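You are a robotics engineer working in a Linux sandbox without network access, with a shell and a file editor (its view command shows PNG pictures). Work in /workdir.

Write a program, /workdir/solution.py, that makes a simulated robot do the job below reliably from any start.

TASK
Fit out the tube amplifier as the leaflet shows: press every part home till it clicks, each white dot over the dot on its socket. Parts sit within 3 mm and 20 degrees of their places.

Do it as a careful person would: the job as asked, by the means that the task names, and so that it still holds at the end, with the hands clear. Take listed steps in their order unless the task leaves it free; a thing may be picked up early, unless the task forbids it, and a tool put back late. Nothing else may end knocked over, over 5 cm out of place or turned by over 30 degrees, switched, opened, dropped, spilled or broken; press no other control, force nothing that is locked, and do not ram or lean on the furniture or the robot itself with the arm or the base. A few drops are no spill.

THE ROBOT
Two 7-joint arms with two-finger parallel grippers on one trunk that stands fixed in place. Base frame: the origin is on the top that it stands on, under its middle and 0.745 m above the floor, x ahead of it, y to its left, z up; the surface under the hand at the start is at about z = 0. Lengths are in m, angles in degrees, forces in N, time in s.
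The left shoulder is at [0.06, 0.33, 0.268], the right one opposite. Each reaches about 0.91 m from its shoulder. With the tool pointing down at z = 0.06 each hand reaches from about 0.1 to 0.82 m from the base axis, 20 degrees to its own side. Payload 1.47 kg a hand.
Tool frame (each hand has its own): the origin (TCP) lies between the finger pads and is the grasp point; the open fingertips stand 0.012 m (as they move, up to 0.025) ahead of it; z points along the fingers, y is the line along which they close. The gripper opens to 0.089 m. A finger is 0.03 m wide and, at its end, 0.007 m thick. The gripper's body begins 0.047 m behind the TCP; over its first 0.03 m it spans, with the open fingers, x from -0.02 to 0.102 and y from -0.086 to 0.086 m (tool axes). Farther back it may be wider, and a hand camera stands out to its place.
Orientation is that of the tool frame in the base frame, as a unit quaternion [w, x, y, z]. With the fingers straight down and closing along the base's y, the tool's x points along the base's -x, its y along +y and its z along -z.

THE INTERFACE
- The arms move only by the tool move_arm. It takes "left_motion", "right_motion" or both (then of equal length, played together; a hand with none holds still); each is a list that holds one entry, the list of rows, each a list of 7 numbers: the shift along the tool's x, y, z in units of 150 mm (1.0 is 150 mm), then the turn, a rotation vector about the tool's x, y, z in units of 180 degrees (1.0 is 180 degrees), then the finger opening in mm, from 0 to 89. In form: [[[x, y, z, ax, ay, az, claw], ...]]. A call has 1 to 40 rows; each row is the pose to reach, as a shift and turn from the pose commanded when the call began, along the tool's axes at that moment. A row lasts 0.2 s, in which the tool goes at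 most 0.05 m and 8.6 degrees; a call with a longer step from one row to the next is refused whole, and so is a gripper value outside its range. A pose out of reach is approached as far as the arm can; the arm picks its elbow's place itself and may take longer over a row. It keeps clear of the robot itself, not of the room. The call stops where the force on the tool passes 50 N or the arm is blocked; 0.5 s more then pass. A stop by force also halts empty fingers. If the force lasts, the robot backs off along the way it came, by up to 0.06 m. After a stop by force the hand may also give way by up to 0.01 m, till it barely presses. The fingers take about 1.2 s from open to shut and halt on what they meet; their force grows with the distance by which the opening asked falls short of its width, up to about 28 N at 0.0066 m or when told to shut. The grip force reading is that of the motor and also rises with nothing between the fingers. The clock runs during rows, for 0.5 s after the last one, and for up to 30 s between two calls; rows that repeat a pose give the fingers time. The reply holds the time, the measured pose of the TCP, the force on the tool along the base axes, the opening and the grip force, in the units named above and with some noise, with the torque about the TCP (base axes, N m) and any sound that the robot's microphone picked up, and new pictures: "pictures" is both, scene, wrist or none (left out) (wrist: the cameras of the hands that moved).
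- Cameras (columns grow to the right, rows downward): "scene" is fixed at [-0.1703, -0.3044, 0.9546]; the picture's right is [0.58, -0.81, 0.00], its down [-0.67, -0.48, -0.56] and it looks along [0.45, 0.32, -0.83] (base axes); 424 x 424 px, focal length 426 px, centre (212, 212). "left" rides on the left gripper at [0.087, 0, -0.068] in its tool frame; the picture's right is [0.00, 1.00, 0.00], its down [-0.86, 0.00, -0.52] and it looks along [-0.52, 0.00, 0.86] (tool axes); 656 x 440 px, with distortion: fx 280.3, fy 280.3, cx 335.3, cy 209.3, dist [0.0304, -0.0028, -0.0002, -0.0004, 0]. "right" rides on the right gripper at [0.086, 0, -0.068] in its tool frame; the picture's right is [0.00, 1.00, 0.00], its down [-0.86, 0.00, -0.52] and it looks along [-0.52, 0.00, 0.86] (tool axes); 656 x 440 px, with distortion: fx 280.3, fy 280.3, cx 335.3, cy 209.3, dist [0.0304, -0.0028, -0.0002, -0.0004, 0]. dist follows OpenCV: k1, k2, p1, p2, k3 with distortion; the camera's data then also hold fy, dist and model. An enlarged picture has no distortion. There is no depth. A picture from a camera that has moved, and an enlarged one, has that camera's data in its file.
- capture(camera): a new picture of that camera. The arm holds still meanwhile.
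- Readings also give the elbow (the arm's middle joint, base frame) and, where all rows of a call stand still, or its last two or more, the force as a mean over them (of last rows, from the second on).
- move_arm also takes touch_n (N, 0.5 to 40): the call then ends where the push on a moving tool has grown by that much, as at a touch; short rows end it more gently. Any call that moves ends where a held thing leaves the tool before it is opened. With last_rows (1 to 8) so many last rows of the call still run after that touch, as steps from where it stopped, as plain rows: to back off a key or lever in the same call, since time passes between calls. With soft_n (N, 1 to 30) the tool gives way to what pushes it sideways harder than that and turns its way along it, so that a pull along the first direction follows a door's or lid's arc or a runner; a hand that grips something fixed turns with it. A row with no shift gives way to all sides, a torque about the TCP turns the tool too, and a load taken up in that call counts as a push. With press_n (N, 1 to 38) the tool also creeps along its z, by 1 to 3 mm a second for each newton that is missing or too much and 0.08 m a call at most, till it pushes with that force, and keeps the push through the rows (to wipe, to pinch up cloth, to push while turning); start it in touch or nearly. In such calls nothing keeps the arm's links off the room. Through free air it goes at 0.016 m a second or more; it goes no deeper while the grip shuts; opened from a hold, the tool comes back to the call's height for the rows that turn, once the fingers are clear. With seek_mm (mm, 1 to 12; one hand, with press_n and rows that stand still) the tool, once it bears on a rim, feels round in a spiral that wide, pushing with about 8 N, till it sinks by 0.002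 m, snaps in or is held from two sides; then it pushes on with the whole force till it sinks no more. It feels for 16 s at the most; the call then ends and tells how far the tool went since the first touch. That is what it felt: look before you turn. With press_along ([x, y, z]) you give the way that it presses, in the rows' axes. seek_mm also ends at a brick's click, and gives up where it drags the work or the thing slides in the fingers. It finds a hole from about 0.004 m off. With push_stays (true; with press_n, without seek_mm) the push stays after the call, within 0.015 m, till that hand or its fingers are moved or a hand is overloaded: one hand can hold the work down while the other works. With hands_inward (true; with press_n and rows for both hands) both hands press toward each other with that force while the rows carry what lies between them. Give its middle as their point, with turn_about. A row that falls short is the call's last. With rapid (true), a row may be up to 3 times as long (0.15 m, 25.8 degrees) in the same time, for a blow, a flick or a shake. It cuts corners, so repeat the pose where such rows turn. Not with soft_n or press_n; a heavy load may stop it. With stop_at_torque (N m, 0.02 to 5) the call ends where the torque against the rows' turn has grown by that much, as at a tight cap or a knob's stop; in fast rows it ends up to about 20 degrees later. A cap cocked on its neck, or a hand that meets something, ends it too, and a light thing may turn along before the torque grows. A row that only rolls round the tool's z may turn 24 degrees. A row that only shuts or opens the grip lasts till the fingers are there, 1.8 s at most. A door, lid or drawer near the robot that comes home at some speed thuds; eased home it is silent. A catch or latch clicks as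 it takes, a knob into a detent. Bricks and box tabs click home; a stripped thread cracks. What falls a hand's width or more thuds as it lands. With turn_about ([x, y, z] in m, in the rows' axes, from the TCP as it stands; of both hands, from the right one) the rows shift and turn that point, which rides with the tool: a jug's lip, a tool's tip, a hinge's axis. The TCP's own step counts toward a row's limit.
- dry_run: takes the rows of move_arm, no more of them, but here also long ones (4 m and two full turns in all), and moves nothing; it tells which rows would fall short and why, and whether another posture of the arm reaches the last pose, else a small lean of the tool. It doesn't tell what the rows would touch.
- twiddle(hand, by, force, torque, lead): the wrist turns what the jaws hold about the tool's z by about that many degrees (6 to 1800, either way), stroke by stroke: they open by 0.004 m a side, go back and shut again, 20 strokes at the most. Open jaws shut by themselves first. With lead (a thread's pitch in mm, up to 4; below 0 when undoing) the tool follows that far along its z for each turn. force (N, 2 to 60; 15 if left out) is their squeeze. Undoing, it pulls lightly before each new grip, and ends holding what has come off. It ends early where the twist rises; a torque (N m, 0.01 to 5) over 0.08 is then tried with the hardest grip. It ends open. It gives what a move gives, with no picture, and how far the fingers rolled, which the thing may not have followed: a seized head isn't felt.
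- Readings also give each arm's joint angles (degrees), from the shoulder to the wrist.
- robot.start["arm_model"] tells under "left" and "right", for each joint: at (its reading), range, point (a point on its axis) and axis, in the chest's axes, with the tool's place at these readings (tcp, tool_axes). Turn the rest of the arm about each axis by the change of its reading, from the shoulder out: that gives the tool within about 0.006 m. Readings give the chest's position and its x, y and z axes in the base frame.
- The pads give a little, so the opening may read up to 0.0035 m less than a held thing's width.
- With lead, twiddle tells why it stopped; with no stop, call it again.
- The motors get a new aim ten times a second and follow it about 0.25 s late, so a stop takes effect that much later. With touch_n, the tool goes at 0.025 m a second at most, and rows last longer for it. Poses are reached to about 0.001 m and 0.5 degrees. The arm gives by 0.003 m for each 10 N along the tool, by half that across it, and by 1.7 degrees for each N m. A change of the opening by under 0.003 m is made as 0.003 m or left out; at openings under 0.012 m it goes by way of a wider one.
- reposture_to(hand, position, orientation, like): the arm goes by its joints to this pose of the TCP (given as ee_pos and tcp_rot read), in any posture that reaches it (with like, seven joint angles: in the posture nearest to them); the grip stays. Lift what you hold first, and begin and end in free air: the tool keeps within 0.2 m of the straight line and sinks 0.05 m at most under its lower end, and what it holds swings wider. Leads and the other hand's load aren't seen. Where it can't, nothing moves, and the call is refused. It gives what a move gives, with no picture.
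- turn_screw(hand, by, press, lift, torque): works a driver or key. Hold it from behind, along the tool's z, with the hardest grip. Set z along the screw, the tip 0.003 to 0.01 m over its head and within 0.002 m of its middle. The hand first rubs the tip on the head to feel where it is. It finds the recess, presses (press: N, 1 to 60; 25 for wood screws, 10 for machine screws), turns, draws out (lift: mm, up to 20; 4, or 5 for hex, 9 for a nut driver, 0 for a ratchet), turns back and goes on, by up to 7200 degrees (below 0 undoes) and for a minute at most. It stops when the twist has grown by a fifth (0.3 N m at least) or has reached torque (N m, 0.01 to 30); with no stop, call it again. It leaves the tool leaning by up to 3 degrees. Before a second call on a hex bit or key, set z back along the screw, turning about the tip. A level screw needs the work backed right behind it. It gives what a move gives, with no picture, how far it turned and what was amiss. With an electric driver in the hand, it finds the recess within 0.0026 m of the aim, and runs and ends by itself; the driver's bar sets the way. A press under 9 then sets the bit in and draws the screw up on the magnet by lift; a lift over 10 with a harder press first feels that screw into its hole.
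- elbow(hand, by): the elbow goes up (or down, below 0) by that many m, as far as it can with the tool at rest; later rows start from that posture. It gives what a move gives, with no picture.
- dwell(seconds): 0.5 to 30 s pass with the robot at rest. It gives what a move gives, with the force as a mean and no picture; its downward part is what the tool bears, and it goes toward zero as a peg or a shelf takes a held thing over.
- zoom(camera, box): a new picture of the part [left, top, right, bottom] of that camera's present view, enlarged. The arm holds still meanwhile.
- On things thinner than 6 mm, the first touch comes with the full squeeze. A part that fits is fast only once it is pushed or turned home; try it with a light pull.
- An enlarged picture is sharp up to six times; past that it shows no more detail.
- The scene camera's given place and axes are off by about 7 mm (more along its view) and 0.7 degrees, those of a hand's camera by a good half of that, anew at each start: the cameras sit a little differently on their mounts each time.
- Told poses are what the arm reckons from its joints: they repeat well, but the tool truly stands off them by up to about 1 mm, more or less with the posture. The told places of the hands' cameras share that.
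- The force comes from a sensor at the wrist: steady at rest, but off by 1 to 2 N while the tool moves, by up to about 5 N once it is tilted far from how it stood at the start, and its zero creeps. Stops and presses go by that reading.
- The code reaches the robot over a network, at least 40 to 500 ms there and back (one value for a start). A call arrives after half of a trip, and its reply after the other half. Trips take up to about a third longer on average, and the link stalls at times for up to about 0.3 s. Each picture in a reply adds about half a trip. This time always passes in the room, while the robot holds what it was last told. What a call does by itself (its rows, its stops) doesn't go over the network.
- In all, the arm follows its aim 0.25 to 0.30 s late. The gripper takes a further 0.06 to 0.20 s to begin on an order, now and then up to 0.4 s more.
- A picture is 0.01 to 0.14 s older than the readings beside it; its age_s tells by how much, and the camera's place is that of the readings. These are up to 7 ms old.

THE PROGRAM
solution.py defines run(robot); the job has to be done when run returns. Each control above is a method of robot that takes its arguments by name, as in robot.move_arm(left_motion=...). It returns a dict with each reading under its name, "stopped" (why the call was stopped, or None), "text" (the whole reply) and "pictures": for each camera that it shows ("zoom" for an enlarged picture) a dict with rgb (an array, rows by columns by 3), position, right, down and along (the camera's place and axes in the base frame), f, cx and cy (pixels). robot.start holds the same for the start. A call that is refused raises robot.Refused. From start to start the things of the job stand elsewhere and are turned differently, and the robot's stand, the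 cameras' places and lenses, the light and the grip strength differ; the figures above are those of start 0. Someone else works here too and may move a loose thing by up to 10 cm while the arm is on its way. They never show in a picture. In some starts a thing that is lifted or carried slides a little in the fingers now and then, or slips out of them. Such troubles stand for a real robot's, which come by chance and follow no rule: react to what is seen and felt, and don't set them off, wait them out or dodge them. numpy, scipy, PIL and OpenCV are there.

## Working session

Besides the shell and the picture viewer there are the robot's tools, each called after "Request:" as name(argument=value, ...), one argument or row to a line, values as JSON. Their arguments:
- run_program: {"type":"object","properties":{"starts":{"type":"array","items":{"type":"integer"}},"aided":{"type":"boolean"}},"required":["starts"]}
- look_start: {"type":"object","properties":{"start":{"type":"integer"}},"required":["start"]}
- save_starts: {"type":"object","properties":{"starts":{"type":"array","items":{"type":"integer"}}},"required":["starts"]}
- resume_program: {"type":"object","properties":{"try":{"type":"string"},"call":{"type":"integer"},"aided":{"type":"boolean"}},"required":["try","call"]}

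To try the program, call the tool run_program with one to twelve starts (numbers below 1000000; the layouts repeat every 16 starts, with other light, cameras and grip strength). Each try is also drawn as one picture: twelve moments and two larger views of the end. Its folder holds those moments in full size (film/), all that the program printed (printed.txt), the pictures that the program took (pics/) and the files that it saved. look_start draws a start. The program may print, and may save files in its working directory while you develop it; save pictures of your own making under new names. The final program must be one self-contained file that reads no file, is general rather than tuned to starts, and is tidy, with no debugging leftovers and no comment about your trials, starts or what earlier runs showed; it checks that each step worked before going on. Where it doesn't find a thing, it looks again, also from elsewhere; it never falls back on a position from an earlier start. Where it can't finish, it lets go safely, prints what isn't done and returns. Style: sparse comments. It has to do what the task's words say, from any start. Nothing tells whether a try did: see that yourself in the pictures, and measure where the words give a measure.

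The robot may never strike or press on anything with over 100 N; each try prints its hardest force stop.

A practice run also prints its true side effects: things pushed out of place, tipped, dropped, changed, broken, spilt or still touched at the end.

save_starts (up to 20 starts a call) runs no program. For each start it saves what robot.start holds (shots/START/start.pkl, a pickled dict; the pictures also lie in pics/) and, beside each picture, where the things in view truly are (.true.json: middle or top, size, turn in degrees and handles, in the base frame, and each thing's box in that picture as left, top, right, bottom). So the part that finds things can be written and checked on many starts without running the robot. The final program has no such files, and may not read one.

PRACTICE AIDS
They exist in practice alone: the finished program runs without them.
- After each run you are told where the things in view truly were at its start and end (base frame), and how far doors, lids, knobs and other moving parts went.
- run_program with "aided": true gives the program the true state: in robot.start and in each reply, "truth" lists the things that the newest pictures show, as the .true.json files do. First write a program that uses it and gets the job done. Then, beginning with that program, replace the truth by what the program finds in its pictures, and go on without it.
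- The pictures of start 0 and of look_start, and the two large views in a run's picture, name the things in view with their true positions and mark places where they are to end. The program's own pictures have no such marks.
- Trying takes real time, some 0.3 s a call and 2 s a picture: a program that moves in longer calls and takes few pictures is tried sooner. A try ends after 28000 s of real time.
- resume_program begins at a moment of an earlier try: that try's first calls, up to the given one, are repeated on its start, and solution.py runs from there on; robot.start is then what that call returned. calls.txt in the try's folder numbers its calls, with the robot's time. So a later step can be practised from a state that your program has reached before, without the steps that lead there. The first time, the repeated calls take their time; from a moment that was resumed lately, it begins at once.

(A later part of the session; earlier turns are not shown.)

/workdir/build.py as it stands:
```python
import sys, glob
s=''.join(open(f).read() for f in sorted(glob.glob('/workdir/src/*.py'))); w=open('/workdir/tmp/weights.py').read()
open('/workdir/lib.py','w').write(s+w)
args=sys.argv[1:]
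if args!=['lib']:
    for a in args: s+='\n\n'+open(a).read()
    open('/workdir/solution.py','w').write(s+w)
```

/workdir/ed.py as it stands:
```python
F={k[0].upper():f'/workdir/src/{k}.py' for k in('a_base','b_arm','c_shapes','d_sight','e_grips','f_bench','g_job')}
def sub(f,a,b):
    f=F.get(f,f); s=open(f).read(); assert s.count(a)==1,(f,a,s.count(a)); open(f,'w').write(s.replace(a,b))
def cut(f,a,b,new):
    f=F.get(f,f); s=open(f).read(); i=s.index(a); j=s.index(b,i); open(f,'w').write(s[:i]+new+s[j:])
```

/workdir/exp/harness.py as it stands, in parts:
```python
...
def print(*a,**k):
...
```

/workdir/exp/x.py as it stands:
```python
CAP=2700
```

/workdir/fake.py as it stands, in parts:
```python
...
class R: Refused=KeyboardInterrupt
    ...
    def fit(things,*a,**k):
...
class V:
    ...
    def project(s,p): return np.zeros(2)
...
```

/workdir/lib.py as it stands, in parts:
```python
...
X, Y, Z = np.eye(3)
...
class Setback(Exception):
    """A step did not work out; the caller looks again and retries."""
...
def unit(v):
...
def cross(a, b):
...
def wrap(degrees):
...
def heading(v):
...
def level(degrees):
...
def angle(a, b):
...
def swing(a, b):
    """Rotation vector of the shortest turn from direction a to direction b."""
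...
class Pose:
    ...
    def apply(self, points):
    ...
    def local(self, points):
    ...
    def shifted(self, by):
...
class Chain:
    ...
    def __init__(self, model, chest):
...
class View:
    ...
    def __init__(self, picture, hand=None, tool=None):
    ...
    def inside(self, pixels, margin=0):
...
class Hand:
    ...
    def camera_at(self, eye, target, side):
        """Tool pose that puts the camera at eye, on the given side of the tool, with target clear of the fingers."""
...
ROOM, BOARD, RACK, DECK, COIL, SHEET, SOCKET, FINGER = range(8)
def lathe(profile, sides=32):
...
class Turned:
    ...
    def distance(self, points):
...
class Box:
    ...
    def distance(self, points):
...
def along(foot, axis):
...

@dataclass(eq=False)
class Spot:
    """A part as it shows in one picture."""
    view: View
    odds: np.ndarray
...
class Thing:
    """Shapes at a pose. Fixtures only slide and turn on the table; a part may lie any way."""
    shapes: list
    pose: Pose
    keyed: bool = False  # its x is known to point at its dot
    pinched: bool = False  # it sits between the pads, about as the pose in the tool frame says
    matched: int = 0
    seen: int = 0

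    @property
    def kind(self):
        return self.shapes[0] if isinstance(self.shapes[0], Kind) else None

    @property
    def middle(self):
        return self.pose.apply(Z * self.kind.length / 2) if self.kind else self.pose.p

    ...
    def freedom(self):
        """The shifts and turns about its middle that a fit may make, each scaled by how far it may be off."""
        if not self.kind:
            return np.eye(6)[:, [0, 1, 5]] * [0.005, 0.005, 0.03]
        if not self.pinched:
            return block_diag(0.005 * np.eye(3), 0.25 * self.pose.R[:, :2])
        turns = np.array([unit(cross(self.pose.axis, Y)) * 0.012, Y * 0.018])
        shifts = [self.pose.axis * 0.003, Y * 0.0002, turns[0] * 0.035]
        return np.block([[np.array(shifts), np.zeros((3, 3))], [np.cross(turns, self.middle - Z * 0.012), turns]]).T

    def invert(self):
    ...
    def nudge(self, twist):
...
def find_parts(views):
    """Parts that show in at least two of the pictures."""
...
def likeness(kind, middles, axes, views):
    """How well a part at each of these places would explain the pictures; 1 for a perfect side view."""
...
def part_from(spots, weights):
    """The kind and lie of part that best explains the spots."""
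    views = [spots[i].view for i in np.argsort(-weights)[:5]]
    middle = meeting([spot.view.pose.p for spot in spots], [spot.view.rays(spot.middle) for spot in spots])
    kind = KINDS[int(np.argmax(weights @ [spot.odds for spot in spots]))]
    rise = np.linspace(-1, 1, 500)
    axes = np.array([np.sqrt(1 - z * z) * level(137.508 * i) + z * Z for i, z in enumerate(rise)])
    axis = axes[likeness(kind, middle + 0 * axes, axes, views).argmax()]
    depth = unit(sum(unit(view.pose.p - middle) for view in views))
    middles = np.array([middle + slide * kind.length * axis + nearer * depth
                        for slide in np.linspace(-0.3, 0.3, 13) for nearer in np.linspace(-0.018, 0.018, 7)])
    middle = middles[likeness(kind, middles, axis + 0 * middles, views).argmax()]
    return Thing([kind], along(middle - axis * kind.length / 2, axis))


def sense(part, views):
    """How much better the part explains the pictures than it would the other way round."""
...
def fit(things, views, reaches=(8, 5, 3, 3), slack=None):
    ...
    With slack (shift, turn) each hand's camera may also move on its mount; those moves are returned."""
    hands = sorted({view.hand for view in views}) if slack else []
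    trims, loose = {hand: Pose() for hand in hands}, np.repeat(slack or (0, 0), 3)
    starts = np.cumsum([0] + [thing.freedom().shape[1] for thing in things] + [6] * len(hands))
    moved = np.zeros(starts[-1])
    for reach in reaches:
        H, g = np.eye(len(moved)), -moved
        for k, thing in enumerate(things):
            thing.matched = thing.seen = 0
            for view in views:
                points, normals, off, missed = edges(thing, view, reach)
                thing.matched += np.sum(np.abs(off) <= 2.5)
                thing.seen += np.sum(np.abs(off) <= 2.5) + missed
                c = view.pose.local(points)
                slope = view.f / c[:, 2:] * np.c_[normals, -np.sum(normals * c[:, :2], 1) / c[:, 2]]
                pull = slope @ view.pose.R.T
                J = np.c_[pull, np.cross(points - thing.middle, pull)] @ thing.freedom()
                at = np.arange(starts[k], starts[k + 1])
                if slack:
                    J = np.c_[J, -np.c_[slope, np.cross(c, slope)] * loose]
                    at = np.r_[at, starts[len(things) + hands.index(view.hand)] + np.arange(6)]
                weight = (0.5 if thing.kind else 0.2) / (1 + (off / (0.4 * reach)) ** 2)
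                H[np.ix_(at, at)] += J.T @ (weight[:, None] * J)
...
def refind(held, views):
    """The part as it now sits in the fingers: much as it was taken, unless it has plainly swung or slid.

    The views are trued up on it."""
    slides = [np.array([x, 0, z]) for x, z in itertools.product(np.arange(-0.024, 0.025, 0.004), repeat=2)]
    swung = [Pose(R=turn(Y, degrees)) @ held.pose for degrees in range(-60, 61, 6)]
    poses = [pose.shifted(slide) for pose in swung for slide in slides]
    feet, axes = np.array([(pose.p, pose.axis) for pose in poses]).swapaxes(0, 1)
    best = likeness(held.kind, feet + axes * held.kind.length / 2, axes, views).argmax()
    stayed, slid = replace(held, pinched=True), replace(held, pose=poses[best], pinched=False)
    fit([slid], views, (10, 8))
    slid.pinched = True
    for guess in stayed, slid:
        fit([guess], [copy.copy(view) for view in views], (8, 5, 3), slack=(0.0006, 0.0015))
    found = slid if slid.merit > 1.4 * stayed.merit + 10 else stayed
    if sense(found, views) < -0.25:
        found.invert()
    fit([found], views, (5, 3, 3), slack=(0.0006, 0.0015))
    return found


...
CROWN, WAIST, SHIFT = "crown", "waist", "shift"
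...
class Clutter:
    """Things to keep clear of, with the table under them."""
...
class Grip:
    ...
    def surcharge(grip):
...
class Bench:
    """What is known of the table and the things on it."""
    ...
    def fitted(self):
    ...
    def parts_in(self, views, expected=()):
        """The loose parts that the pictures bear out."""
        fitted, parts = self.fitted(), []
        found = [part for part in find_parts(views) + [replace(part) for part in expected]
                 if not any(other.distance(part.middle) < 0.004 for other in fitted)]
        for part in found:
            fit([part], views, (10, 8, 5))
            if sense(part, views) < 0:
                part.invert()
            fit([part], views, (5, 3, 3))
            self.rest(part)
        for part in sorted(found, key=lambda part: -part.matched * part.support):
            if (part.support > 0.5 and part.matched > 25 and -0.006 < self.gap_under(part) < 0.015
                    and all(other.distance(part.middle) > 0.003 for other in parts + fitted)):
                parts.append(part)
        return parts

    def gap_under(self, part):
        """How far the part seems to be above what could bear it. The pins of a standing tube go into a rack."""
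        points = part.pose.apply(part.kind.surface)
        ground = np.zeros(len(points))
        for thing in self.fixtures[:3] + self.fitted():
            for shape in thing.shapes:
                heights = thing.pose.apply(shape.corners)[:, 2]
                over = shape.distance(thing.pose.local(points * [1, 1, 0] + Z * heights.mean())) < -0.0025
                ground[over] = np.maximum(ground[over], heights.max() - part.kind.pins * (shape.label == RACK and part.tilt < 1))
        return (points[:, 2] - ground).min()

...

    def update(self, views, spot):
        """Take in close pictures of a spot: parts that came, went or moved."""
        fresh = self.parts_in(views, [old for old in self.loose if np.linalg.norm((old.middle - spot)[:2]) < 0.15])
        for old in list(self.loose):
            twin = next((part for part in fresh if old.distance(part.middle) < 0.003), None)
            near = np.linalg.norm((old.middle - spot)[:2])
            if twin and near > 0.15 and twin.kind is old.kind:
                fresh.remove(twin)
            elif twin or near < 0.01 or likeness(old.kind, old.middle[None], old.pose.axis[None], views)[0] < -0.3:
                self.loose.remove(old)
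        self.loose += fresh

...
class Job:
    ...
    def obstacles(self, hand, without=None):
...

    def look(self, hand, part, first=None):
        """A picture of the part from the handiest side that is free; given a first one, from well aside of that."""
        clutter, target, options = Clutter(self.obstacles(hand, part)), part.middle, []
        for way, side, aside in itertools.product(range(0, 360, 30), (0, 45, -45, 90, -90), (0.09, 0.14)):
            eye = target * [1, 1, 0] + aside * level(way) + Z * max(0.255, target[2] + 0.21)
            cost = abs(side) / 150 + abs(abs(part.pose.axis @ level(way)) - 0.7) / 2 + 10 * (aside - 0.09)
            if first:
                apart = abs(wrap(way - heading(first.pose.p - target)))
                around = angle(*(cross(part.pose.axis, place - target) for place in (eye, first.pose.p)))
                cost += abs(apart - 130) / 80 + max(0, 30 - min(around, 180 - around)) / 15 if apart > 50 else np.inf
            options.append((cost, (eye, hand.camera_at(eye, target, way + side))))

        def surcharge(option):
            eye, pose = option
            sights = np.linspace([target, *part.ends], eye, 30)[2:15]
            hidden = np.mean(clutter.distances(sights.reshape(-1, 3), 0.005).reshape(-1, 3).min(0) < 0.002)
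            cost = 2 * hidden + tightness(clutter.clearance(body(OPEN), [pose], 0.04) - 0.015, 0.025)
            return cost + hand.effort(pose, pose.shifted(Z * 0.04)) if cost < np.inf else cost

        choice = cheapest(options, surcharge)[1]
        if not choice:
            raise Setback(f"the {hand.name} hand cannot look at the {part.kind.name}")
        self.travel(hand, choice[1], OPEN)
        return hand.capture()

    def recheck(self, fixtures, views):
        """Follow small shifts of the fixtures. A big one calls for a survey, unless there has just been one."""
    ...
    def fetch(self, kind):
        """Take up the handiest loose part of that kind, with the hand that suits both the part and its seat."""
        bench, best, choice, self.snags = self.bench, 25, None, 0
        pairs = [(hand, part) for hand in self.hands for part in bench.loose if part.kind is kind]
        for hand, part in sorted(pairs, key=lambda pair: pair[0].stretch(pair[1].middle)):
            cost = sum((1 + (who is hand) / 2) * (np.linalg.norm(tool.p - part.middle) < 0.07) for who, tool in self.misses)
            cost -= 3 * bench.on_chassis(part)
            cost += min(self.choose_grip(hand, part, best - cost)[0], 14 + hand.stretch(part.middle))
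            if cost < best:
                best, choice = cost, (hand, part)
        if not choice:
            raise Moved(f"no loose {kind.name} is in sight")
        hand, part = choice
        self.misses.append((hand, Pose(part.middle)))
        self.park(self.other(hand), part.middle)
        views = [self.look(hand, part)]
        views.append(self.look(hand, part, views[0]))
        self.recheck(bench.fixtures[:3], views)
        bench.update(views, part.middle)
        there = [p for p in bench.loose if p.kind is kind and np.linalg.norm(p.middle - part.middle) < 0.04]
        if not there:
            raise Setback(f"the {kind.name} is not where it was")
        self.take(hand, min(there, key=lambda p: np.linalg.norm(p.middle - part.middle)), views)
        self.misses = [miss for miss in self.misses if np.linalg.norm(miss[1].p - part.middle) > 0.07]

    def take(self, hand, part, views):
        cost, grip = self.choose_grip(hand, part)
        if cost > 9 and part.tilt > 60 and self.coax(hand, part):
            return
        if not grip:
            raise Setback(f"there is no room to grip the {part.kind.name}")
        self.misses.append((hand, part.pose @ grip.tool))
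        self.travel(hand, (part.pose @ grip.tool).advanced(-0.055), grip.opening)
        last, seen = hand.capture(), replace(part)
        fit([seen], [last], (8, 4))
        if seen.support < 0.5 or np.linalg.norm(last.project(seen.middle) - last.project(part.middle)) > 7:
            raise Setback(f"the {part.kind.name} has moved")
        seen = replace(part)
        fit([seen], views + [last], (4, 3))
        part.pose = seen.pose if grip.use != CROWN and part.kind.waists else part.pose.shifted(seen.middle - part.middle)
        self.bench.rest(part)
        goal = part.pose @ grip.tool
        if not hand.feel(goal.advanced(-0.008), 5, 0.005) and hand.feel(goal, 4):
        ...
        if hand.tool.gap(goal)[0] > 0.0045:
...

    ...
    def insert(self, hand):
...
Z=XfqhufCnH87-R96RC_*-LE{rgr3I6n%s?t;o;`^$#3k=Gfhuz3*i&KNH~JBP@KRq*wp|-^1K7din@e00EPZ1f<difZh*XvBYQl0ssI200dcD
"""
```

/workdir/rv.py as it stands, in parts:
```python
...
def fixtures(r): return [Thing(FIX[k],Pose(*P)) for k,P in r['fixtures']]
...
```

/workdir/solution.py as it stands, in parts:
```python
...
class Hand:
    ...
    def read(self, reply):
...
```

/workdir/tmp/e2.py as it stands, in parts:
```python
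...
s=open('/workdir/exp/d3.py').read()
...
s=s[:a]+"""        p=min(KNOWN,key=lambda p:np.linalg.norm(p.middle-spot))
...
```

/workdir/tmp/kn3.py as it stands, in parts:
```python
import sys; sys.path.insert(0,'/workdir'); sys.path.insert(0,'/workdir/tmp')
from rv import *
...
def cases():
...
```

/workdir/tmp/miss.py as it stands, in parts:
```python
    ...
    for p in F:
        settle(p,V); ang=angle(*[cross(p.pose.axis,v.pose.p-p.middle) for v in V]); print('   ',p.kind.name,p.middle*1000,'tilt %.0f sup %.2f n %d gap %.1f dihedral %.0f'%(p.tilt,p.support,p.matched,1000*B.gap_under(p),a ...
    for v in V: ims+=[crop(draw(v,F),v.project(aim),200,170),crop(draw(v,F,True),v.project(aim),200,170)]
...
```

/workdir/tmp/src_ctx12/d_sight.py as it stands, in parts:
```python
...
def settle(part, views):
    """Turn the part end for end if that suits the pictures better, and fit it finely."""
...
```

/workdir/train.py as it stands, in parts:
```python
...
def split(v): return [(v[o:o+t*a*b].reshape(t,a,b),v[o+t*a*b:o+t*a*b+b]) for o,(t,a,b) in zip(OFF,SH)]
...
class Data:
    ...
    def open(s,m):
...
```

```bash
cd /workdir && export OMP_NUM_THREADS=1 && cat > tmp/e15.py <<'EOF'
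import sys; sys.path.insert(0,'/workdir')
from ed import *
sub('D','''    pinched: bool = False  # it sits between the pads, about as the pose in the tool frame says
    matched: int = 0
    seen: int = 0
''','''    bond: str = FREE
    matched: int = 0
    seen: int = 0
    misfit: float = 0.0
''')
sub('D','''@dataclass(eq=False)
class Thing:
    """Shapes at a pose. Fixtures only slide and turn on the table; a part may lie any way."""
''','''FREE, RESTING, PINCHED = "free", "resting", "pinched"


@dataclass(eq=False)
class Thing:
    """Shapes at a pose. Fixtures only slide and turn on the table. A part is free to lie any way, rests at a known
    tilt, or is pinched between the pads about as its pose in the tool frame says."""
''')
sub('D','''        if not self.pinched:
            return block_diag(0.005 * np.eye(3), 0.25 * self.pose.R[:, :2])
''','''        if self.bond != PINCHED:
            return block_diag(0.005 * np.eye(3), 0.25 * (self.pose.R[:, :2] if self.bond == FREE else Z[:, None]))
''')
sub('D','''    stayed, slid = replace(held, pinched=True), replace(held, pose=poses[best], pinched=False)
    fit([slid], views, (10, 8))
    slid.pinched = True
''','''    stayed, slid = replace(held, bond=PINCHED), replace(held, pose=poses[best], bond=FREE)
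    fit([slid], views, (10, 8))
    slid.bond = PINCHED
''')
sub('D','''            thing.matched = thing.seen = 0
''','''            thing.matched = thing.seen = thing.misfit = 0
''')
sub('D','''                c = view.pose.local(points)
                slope''','''                thing.misfit += np.sum(np.minimum(off ** 2, 9)) + 9 * missed
                c = view.pose.local(points)
                slope''')
sub('D','''    return Thing([kind], along(middle - axis * kind.length / 2, axis))
''','''    return centred(kind, middle, axis)


def centred(kind, middle, axis, bond=FREE):
    return Thing([kind], along(middle - axis * kind.length / 2, axis), bond=bond)


def squat_lie(part, views):
    """A squat part plainly shows one end to the sky, or else it lies on its side, as suits its outline best."""
    kind, middle = part.kind, part.middle
    views = sorted((view for view in views if view.inside(view.project(middle), 10)),
                   key=lambda view: np.linalg.norm(view.pose.p - middle))[:4] or views
    axes = np.array([Z, -Z] + [level(way) for way in range(0, 360, 30)])
    scores = likeness(kind, middle + 0 * axes, axes, views)
    if scores[:2].max() > 1.3 * scores[2:].max():
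        return centred(kind, middle, axes[scores.argmax()])
    guesses = [centred(kind, middle, axis, RESTING) for axis in axes[2:8]]
    fit(guesses, views, (6, 5, 4, 3))
    return min(guesses, key=lambda guess: guess.misfit / (guess.seen + 1))
''')
cut('F','''        for part in found:
            fit([part], views, (10''','''        for part in sorted(found''','''        found = [part if part.kind.waists else squat_lie(part, views) for part in found]
        for part in found:
            fit([part], views, (10, 8, 5))
            if sense(part, views) < 0:
                part.invert()
            self.rest(part)
            fit([part], views, (5, 3, 3))
            self.rest(part)
''')
cut('F','''    def gap_under(self, part):''','''    def update(self''','''    def ground(self, points, sunk=0.0):
        """The height of what lies under each point; racks count as lower by sunk."""
        ground = np.zeros(len(points))
        for thing in self.fixtures[:3] + self.fitted():
            for shape in thing.shapes:
                heights = thing.pose.apply(shape.corners)[:, 2]
                over = shape.distance(thing.pose.local(points * [1, 1, 0] + Z * heights.mean())) < -0.0025
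                ground[over] = np.maximum(ground[over], heights.max() - sunk * (shape.label == RACK))
        return ground

    def gap_under(self, part):
        """How far the part seems to be above what could bear it. The pins of a standing tube go into a rack."""
        points = part.pose.apply(part.kind.surface)
        return (points[:, 2] - self.ground(points, part.kind.pins * (part.tilt < 1))).min()

    def rest(self, part):
        """A part that seems about upright, or about to touch down, is so, for it could not rest otherwise."""
        even = np.ptp(self.ground(part.middle + lathe([(0, part.kind.radius + 0.008)]))) == 0
        if part.tilt < (45 if even else 20):
            part.nudge(np.r_[0, 0, 0, swing(part.pose.axis, Z)])
            part.bond = RESTING
        gap = self.gap_under(part)
        if -0.009 < gap < 0.007:
            part.pose = part.pose.shifted(-Z * gap)

''')
cut('G','''    def look(self, hand, part, first=None):''','''        def surcharge(option):
            eye, pose''','''    def look(self, hand, part, earlier):
        """A picture of the part from a free side that adds to the earlier ones. It shows an end if those are much alike."""
        clutter, target, axis, options = Clutter(self.obstacles(hand, part)), part.middle, part.pose.axis, []
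        for way, side, aside in itertools.product(range(0, 360, 30), (0, 45, -45, 90, -90), (0.09, 0.14, 0.18)):
            eye = target * [1, 1, 0] + aside * level(way) + Z * max(0.255, target[2] + 0.21)
            endwise = max(0, 0.5 - abs(axis @ unit(eye - target)))
            cost = abs(side) / 150 + 7 * (aside - 0.09) + endwise * (1 if part.kind.pins else 4 + 2 * len(earlier))
            for view in earlier:
                apart = abs(wrap(way - heading(view.pose.p - target)))
                around = angle(*(cross(axis, place - target) for place in (eye, view.pose.p)))
                cost += (max(0, 130 - apart) / 80 + max(0, 30 - min(around, 180 - around)) / 15) / len(earlier) ** 2
                cost += np.inf if apart < 60 / len(earlier) else 0
            options.append((cost, (eye, hand.camera_at(eye, target, way + side))))

''')
cut('G','''        views = [self.look(hand, part)]''','''        self.misses = [miss for miss''','''        views = [self.look(hand, part, [])]
        while len(views) < 2 or (len(views) < 4 and sense(part, views) < 0.35):
            views.append(self.look(hand, part, views))
            self.recheck(bench.fixtures[:3], views)
            bench.update(views, part.middle)
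            there = {p: np.linalg.norm(p.middle - part.middle) for p in bench.loose if p.kind is kind}
            if min(there.values(), default=1) > 0.04:
                raise Setback(f"the {kind.name} is not where it was")
            part = min(there, key=there.get)
        self.take(hand, part, views)
''')
sub('G','''        seen = replace(part)
        fit([seen], views + [last], (4, 3))
        part.pose = seen.pose if grip.use != CROWN and part.kind.waists else part.pose.shifted(seen.middle - part.middle)
        self.bench.rest(part)
''','''        seen = replace(part)
        fit([seen], views + [last], (4, 3))
        part.pose = seen.pose if part.tilt > 45 else part.pose.shifted(seen.middle - part.middle)
        self.bench.rest(part)
''')
EOF
python3 tmp/e15.py && python3 build.py lib && grep -n "pinched\|settle" src/* exp/harness.py fake.py tmp/ev34.py inhand.py; cat > tmp/kn4.py <<'EOF'
import sys; sys.path.insert(0,'/workdir'); sys.path.insert(0,'/workdir/tmp')
from kn3 import *
S=collections.defaultdict(list)
for run,n,V,T,fx in cases():
    B=Bench([]); B.fixtures=fx; P=B.parts_in(V)
    for k,t in T:
        p=min(P,key=lambda p:np.linalg.norm(p.middle-t['centre']),default=None)
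        if not p or np.linalg.norm(p.middle-t['centre'])>.02 or p.kind is not k: print('miss',run,n,k.name,t['tilt']); continue
        cl='up' if t['tilt']<10 else 'lean' if t['tilt']<60 else 'side' if t['tilt']<120 else 'down'
        S[k.name,cl].append([abs(p.tilt-t['tilt']),1000*np.linalg.norm(p.middle-t['centre']),np.sqrt(p.misfit/p.seen),sense(p,V),int(run.split('start')[1]),n])
np.set_printoptions(precision=2)
for k,v in sorted(S.items()):
    v=np.array(v); print(k,len(v),'[dtilt err misfit sense]'); print('   mean',v.mean(0)[:4],'min',v.min(0)[:4],'max',v.max(0)[:4])
    for r in v[(v[:,0]>15)|(v[:,1]>4)|(v[:,2]>1.3)]: print('      ',r)
EOF
time python3 tmp/kn4.py
```

```text
src/d_sight.py:87:FREE, RESTING, PINCHED = "free", "resting", "pinched"
src/d_sight.py:93:    tilt, or is pinched between the pads about as its pose in the tool frame says."""
('knob', 'down') 2 [dtilt err misfit sense]
   mean [8.87 1.14 0.77 2.16] min [7.82 0.99 0.55 2.14] max [9.91 1.29 0.99 2.17]
('knob', 'lean') 6 [dtilt err misfit sense]
   mean [24.62  3.72  0.84  1.87] min [7.75 1.54 0.39 1.5 ] max [33.    5.83  1.24  2.07]
       [ 33.     5.83   1.04   1.93 111.   424.  ]
       [ 33.     4.53   0.9    1.5  143.   982.  ]
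       [  33.      3.61    0.94    1.98  143.   1163.  ]
       [  33.      5.      1.24    1.8   143.   1195.  ]
('knob', 'side') 156 [dtilt err misfit sense]
   mean [3.54 1.29 0.82 0.48] min [ 3.    0.32  0.51 -0.06] max [87.    3.65  1.67  1.51]
       [  3.     0.59   1.4    0.1   99.   230.  ]
       [  3.     1.88   1.67   0.12  99.   716.  ]
       [ 87.     3.65   0.88   1.3   99.   789.  ]
('knob', 'up') 96 [dtilt err misfit sense]
   mean [0.   1.1  0.74 2.22] min [0.   0.51 0.43 1.66] max [0.   2.14 1.39 2.34]
       [   0.      1.51    1.39    1.66  131.   1065.  ]
('pilot jewel', 'up') 11 [dtilt err misfit sense]
   mean [0.   1.49 0.92 1.35] min [0.   0.59 0.6  1.02] max [0.   2.52 1.33 1.49]
       [  0.     0.62   1.33   1.02 101.   644.  ]
       [  0.     2.52   1.32   1.39 110.   116.  ]
real	0m39.195s
user	0m38.898s
sys	0m0.188s
```

```bash
cd /workdir && export OMP_NUM_THREADS=1 && python3 - <<'EOF'
from ed import *
sub('D','''        return centred(kind, middle, axes[scores.argmax()])
''','''        return part if angle(part.pose.axis, axes[scores.argmax()]) < 50 else centred(kind, middle, axes[scores.argmax()])
''')
EOF
python3 build.py lib; python3 tmp/kn4.py | grep -A6 "lean\|'up'"; python3 - <<'EOF'
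import sys; sys.path.insert(0,'/workdir'); sys.path.insert(0,'/workdir/tmp')
from kn3 import *
for run,n,V,T,fx in cases():
    for k,t in T:
        if 10<t['tilt']<60:
            B=Bench([]); B.fixtures=fx; p=min(find_parts(V),key=lambda p:np.linalg.norm(p.middle-t['centre'])); a=p.tilt; fit([p],V,(10,8,5))
            print(run,n,t['centre'],round(a),round(p.tilt),B.ground(p.middle+lathe([(0,p.kind.radius+.008)])).max(),[round(1000*f.distance(np.array(t['centre'])*[1,1,0]+Z*.005),1) for f in fx])
EOF
```

```text
('knob', 'lean') 6 [dtilt err misfit sense]
   mean [4.37 1.5  0.5  1.89] min [1.04 0.54 0.38 1.65] max [6.8  1.83 0.73 2.08]
('knob', 'side') 156 [dtilt err misfit sense]
   mean [3.54 1.29 0.82 0.48] min [ 3.    0.32  0.51 -0.06] max [87.    3.65  1.67  1.51]
       [  3.     0.59   1.4    0.1   99.   230.  ]
       [  3.     1.88   1.67   0.12  99.   716.  ]
       [ 87.     3.65   0.88   1.3   99.   789.  ]
('knob', 'up') 96 [dtilt err misfit sense]
   mean [0.37 1.14 0.74 2.22] min [0.   0.51 0.43 1.66] max [35.18  5.23  1.4   2.33]
       [ 35.18   5.23   0.97   2.   109.   499.  ]
       [   0.      1.53    1.4     1.66  131.   1065.  ]
('pilot jewel', 'up') 11 [dtilt err misfit sense]
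   mean [0.   1.47 0.95 1.35] min [0.   0.6  0.61 1.02] max [0.   2.51 1.4  1.48]
       [  0.     0.6    1.34   1.02 101.   644.  ]
       [  0.     2.51   1.4    1.39 110.   116.  ]
033_start111 424 [0.183, -0.284, 0.013] 25 31 0.01 [np.float64(85.5), np.float64(11.5), np.float64(405.5), np.float64(281.1)]
033_start111 536 [0.183, -0.284, 0.013] 21 25 0.01 [np.float64(84.3), np.float64(11.9), np.float64(408.0), np.float64(281.1)]
034_start143 982 [0.183, -0.284, 0.013] 21 29 0.01 [np.float64(84.3), np.float64(12.3), np.float64(406.3), np.float64(279.3)]
034_start143 1163 [0.183, -0.284, 0.013] 28 27 0.01 [np.float64(85.8), np.float64(11.7), np.float64(406.6), np.float64(279.9)]
034_start143 1179 [0.183, -0.284, 0.013] 28 28 0.01 [np.float64(87.5), np.float64(11.7), np.float64(406.6), np.float64(279.9)]
034_start143 1195 [0.183, -0.284, 0.013] 28 29 0.01 [np.float64(87.3), np.float64(11.8), np.float64(406.6), np.float64(279.9)]
```

```bash
cd /workdir && export OMP_NUM_THREADS=1 && (python3 tmp/ev34.py '034*' look > tmp/ev_look.txt 2>&1 &  (python3 fake.py 12 3 > tmp/fake.txt 2>&1); wait); cat tmp/ev_look.txt; tail -5 tmp/fake.txt; cat fake.py
```

```text
128 428 capacitor as  err 6.1 tilt 90 est 75  sense 1.03 sup 0.88 
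128 820 MISSING shield 180 True
128 826 shield as  err 5.3 tilt 90 est 81  sense 0.10 sup 0.97 main
128 1531 MISSING shield 180 False
129 258 MISSING small tube 90 False
129 459 MISSING capacitor 0 True
129 518 capacitor as  err 5.8 tilt 90 est 73  sense 0.96 sup 0.92 main
131 106 MISSING power tube 0 True
131 106 MISSING power tube 91 False
131 186 MISSING power tube 0 False
131 186 MISSING power tube 91 True
131 456 capacitor as  err 6.1 tilt 90 est 70  sense 0.87 sup 0.90 main
132 44 rectifier tube as  err 3.3 tilt 87 est 104  sense 0.83 sup 0.86 main
132 760 MISSING capacitor 0 True
134 599 capacitor as  err 7.9 tilt 90 est 66  sense 1.08 sup 0.93 main
135 259 power tube as  err 4.2 tilt 91 est 101  sense 0.70 sup 0.77 main
135 595 capacitor as  err 3.6 tilt 90 est 90  sense 0.82 sup 0.86 main
136 346 MISSING power tube 91 False
136 762 shield as  err 4.6 tilt 91 est 107  sense 0.09 sup 0.95 
136 876 shield as  err 9.1 tilt 90 est 110  sense 0.08 sup 0.95 main
137 1093 knob as  err 1.7 tilt 87 est 90 FLIP sense 0.10 sup 0.98 
139 121 MISSING capacitor 90 False
139 347 power tube as  err 5.4 tilt 91 est 101  sense 0.79 sup 0.83 main
139 669 small tube as  err 3.7 tilt 90 est 98  sense 0.93 sup 0.94 main
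139 700 small tube as  err 3.5 tilt 90 est 97  sense 0.88 sup 0.99 main
139 717 shield as  err 2.9 tilt 90 est 90 FLIP sense 0.04 sup 0.98 
139 813 shield as  err 2.3 tilt 89 est 93 FLIP sense 0.05 sup 0.95 main
139 975 shield as  err 4.0 tilt 90 est 98  sense 0.20 sup 0.97 main
140 114 MISSING power tube 91 True
140 114 MISSING power tube 91 False
140 627 shield as  err 2.1 tilt 90 est 88 FLIP sense 0.32 sup 0.89 
140 706 shield as  err 2.9 tilt 90 est 85 FLIP sense 0.31 sup 0.88 
140 764 MISSING shield 90 False
143 244 power tube as  err 3.6 tilt 91 est 97  sense 0.79 sup 0.77 main
143 511 MISSING small tube 90 True
143 737 MISSING shield 90 False
('look', 'capacitor') 25 mean [2.3 4.2 0. ] sd [1.8 6.2 0. ] max [ 7.9 23.7  0. ]
('look', 'knob') 36 mean [1.3 0.8 0. ] sd [0.5 1.6 0. ] max [2.2 5.8 0. ]
('look', 'power tube') 45 mean [1.8 2.3 0. ] sd [0.9 2.5 0. ] max [ 5.4 10.3  0. ]
('look', 'rectifier tube') 12 mean [1.5 2.6 0. ] sd [0.7 4.5 0. ] max [ 3.3 17.4  0. ]
('look', 'shield') 34 mean [1.8 2.5 0. ] sd [1.7 3.8 0.2] max [ 9.1 20.   1. ]
('look', 'small tube') 60 mean [1.8 3.6 0. ] sd [0.7 2.7 0. ] max [ 3.7 10.8  0. ]
('missing', np.False_) 9
('missing', np.True_) 7
12 0 cpu 1 
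3 0 cpu 1 
"""kinematic stand-in: python3 fake.py layouts..."""
import sys, time, traceback; sys.path.insert(0,'/workdir')
from raster import layout, loadc, RUNS
from lib import *; import lib, pickle
np.set_printoptions(precision=2,suppress=True,linewidth=170)
class R: Refused=KeyboardInterrupt
def play(k,verbose):
    rb=R(); rb.start=pickle.load(open(f'/workdir/shots/{k}/start.pkl','rb')); J=Job(rb); fx,parts=layout(k); out=[]
    def survey(): J.sweep(); J.stale=False; out.append('SURVEY')
    import signal; signal.signal(signal.SIGALRM,lambda *a:1/0); signal.alarm(150)
    J.bench.fixtures=[Thing(CHASSIS,loadc(RUNS[k])['C'])]+[Thing(s,P) for s,P in fx]; J.bench.loose=[Thing([kd],P) for kd,P in parts]
    J.survey=survey; J.recheck=J.confirm=lambda *a:0; J.bench.update=lambda *a:0
    def measure(h,v): h.sure=True; h.held.keyed=True; h.held.pose=h.held.pose if not h.held.kind.dot or getattr(h.held,'r',0) else h.held.pose.rolled(0); h.held.r=1
    J.measure=measure
    def push(h,seat,goal):
        h.move(goal); J.ear.clicks+=1; out.append(f'>{h.name[0]}{J.best_seat(h,h.held,h.width)[0]:.1f}')
    J.push=push
    for n in ('pass_over','set_down','coax'):
        def g(*a,f=getattr(J,n),n=n): out.append(n[:3]); return f(*a)
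        setattr(J,n,g)
    tv=J.travel
    def travel(h,goal,*a):
        try: tv(h,goal,*a)
        except Setback: out.append(f'[{sys._getframe(1).f_code.co_name} {h.aim.p} q{np.degrees(h.q).round()} -> {goal.p} {np.degrees(h.chain.solve(goal)).round()}]'); raise
    J.travel=travel; sh=J.shut
    def shut(h,grip,part):
        h.fake=grip.width-.0005
        if part in J.bench.loose: out.append(f'| {part.kind.name[:3]} {h.name[0]}{grip.use[0].upper()}{J.choose_grip(h,part)[0]:.1f}'+(f'@{angle(h.tool.axis,-Z):.0f}' if angle(h.tool.axis,-Z)>20 else ''))
        sh(h,grip,part)
    J.shut=shut
    sd=J.set_down
    def set_down(h):
        n=len(J.bench.loose); sd(h); p=J.bench.loose[-1]; out.append(f't{p.tilt:.0f}')
        up=not p.kind.waists and p.tilt<45 or p.tilt<10; low=.01 if J.bench.floors()(p.middle[None]+.05*X)!=0 else 0
        a=Z if up else unit(p.pose.axis*[1,1,0]); m=p.middle*[1,1,0]+Z*(.01+(p.kind.length/2 if up else p.kind.radius)); p.pose=along(m-a*p.kind.length/2,a)
    J.set_down=set_down
    def hm(h,goal,opening=None,stride=.03,**o):
        q=h.chain.follow(h.q,between(h.aim,goal))
        if q is None or h.chain.strain(q)==np.inf: out.append('!short'); return False
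        h.q=q; h.aim=h.tool=goal
        if o.get('touch_n')==3: return False
        if opening is not None: h.asked=opening; h.width=opening or getattr(h,'fake',0)
        return True
    def sw(h,goal,posture): h.q=posture; h.aim=h.tool=goal; return True
    Hand.move=hm; Hand.swing_to=sw; Hand.capture=lambda h:V(); lib.print=lambda s:out.append('**'+s[9:])
    def fit(things,*a,**k):
        for t in things: t.matched=t.seen=100
    lib.fit=fit; t=time.process_time()
    try:
        for kind in KINDS: J.fit_all(kind)
        J.clear_hands()
    except Exception: out.append(traceback.format_exc()[-600:])
    print(k,sum(s.filled for s in J.bench.seats),f'cpu {time.process_time()-t:.0f}',' '.join(out)[:1300] if verbose else ' '.join(o for o in (' '.join(out)).split('|') if '*' in o or '!' in o or 'set' in o or re.search(r'[a-zA-Z][4-9]\.|[a-zA-Z]1\d\.',o))[:900],flush=True)
class V:
    def within(s,p): return s
    def project(s,p): return np.zeros(2)
for k in map(int,sys.argv[1:]): play(k,0)
```

```bash
cd /workdir && export OMP_NUM_THREADS=1 && python3 - <<'EOF'
from ed import *
sub('fake.py','Hand.capture=lambda h:V();','Hand.capture=lambda h:V(h.tool@h.mount); lib.sense=lambda *a:1;')
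sub('fake.py','class V:\n','class V:\n    def __init__(s,p): s.pose=p\n')
sub('tmp/miss.py','settle(p,V); ang','fit([p],V,(5,3,3)); ang')
EOF
(python3 fake.py 12 3 > tmp/fake.txt 2>&1 & python3 tmp/miss.py 034 129:459 131:106 131:186 132:760 140:114 143:511; wait); cat tmp/fake.txt
```

```text
129:459 aim [333.7 535.1  48.3] [('capacitor', [0.335, 0.535, 0.048], 0)]
    capacitor [289.3 521.9  29.8] tilt 76 sup 0.74 n 104 gap -1.2 dihedral 12
131:106 aim [420.4 368.7  63.5] [('ower tube', [0.42, 0.372, 0.06], 0)]
    power tube [426.4 365.9  81. ] tilt 14 sup 0.27 n 35 gap 10.7 dihedral 97
131:186 aim [418.2 301.5  43. ] [('ower tube', [0.416, 0.304, 0.037], 91)]
132:760 aim [ 300.8 -279.4   58.8] [('capacitor', [0.299, -0.279, 0.046], 0)]
140:114 aim [482.  471.2  20.9] [('ower tube', [0.482, 0.474, 0.016], 91)]
    power tube [508.6 453.   50. ] tilt 161 sup 0.34 n 43 gap 4.3 dihedral 84
143:511 aim [ 469.  -405.    15.8] [('adio tube', [0.468, -0.408, 0.02], 90)]
    small tube [ 466.5 -409.4    8.8] tilt 123 sup 0.91 n 81 gap -19.2 dihedral 9
12 17 cpu 84  cap lW3.0 pas >r4.4   sma rS5.0 set t90   pil lS6.1@30 set t0 
3 17 cpu 41  sma rS3.7 set t90   sma rS3.7 set t90   kno rS4.6@27 set t20   kno lS5.4 set t28   pil lS5.4@30 set t20 
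```

View /workdir/tmp/o.png

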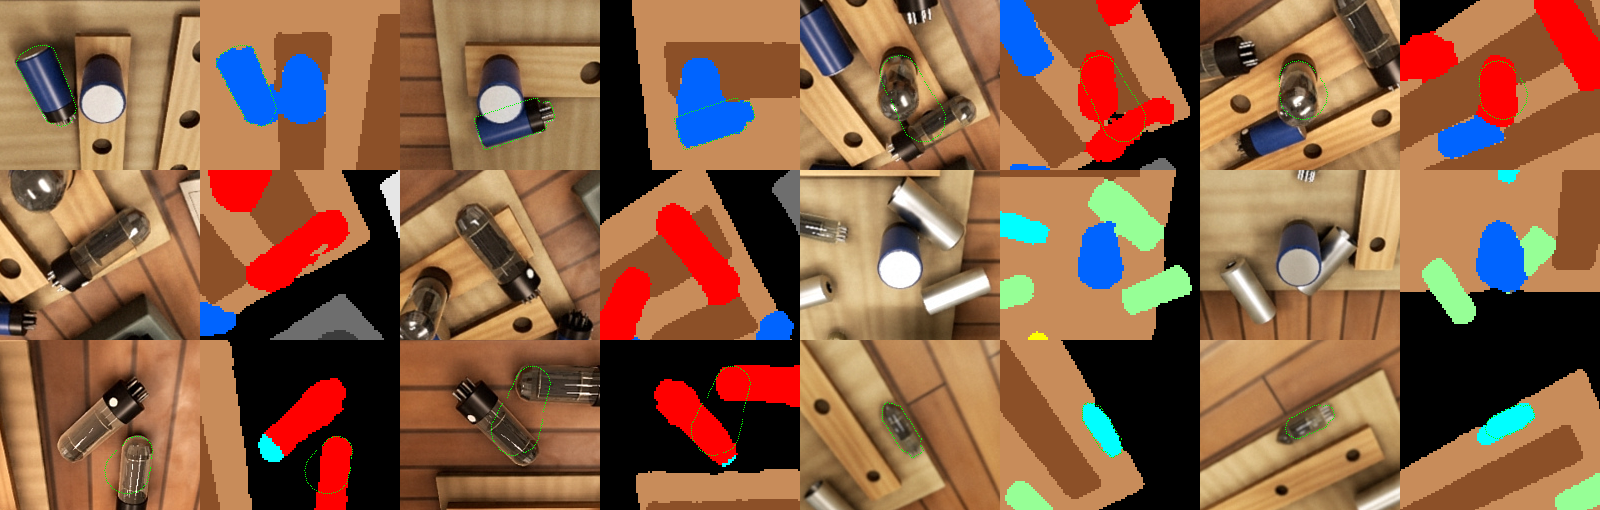

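```bash
cd /workdir && export OMP_NUM_THREADS=1 && echo "CAP=2900" > exp/x.py && python3 build.py exp/harness.py exp/x.py && python3 -c "import ast;ast.parse(open('solution.py').read())" && cp -r src tmp/src_ctx14a
```

```text
(no output)
```

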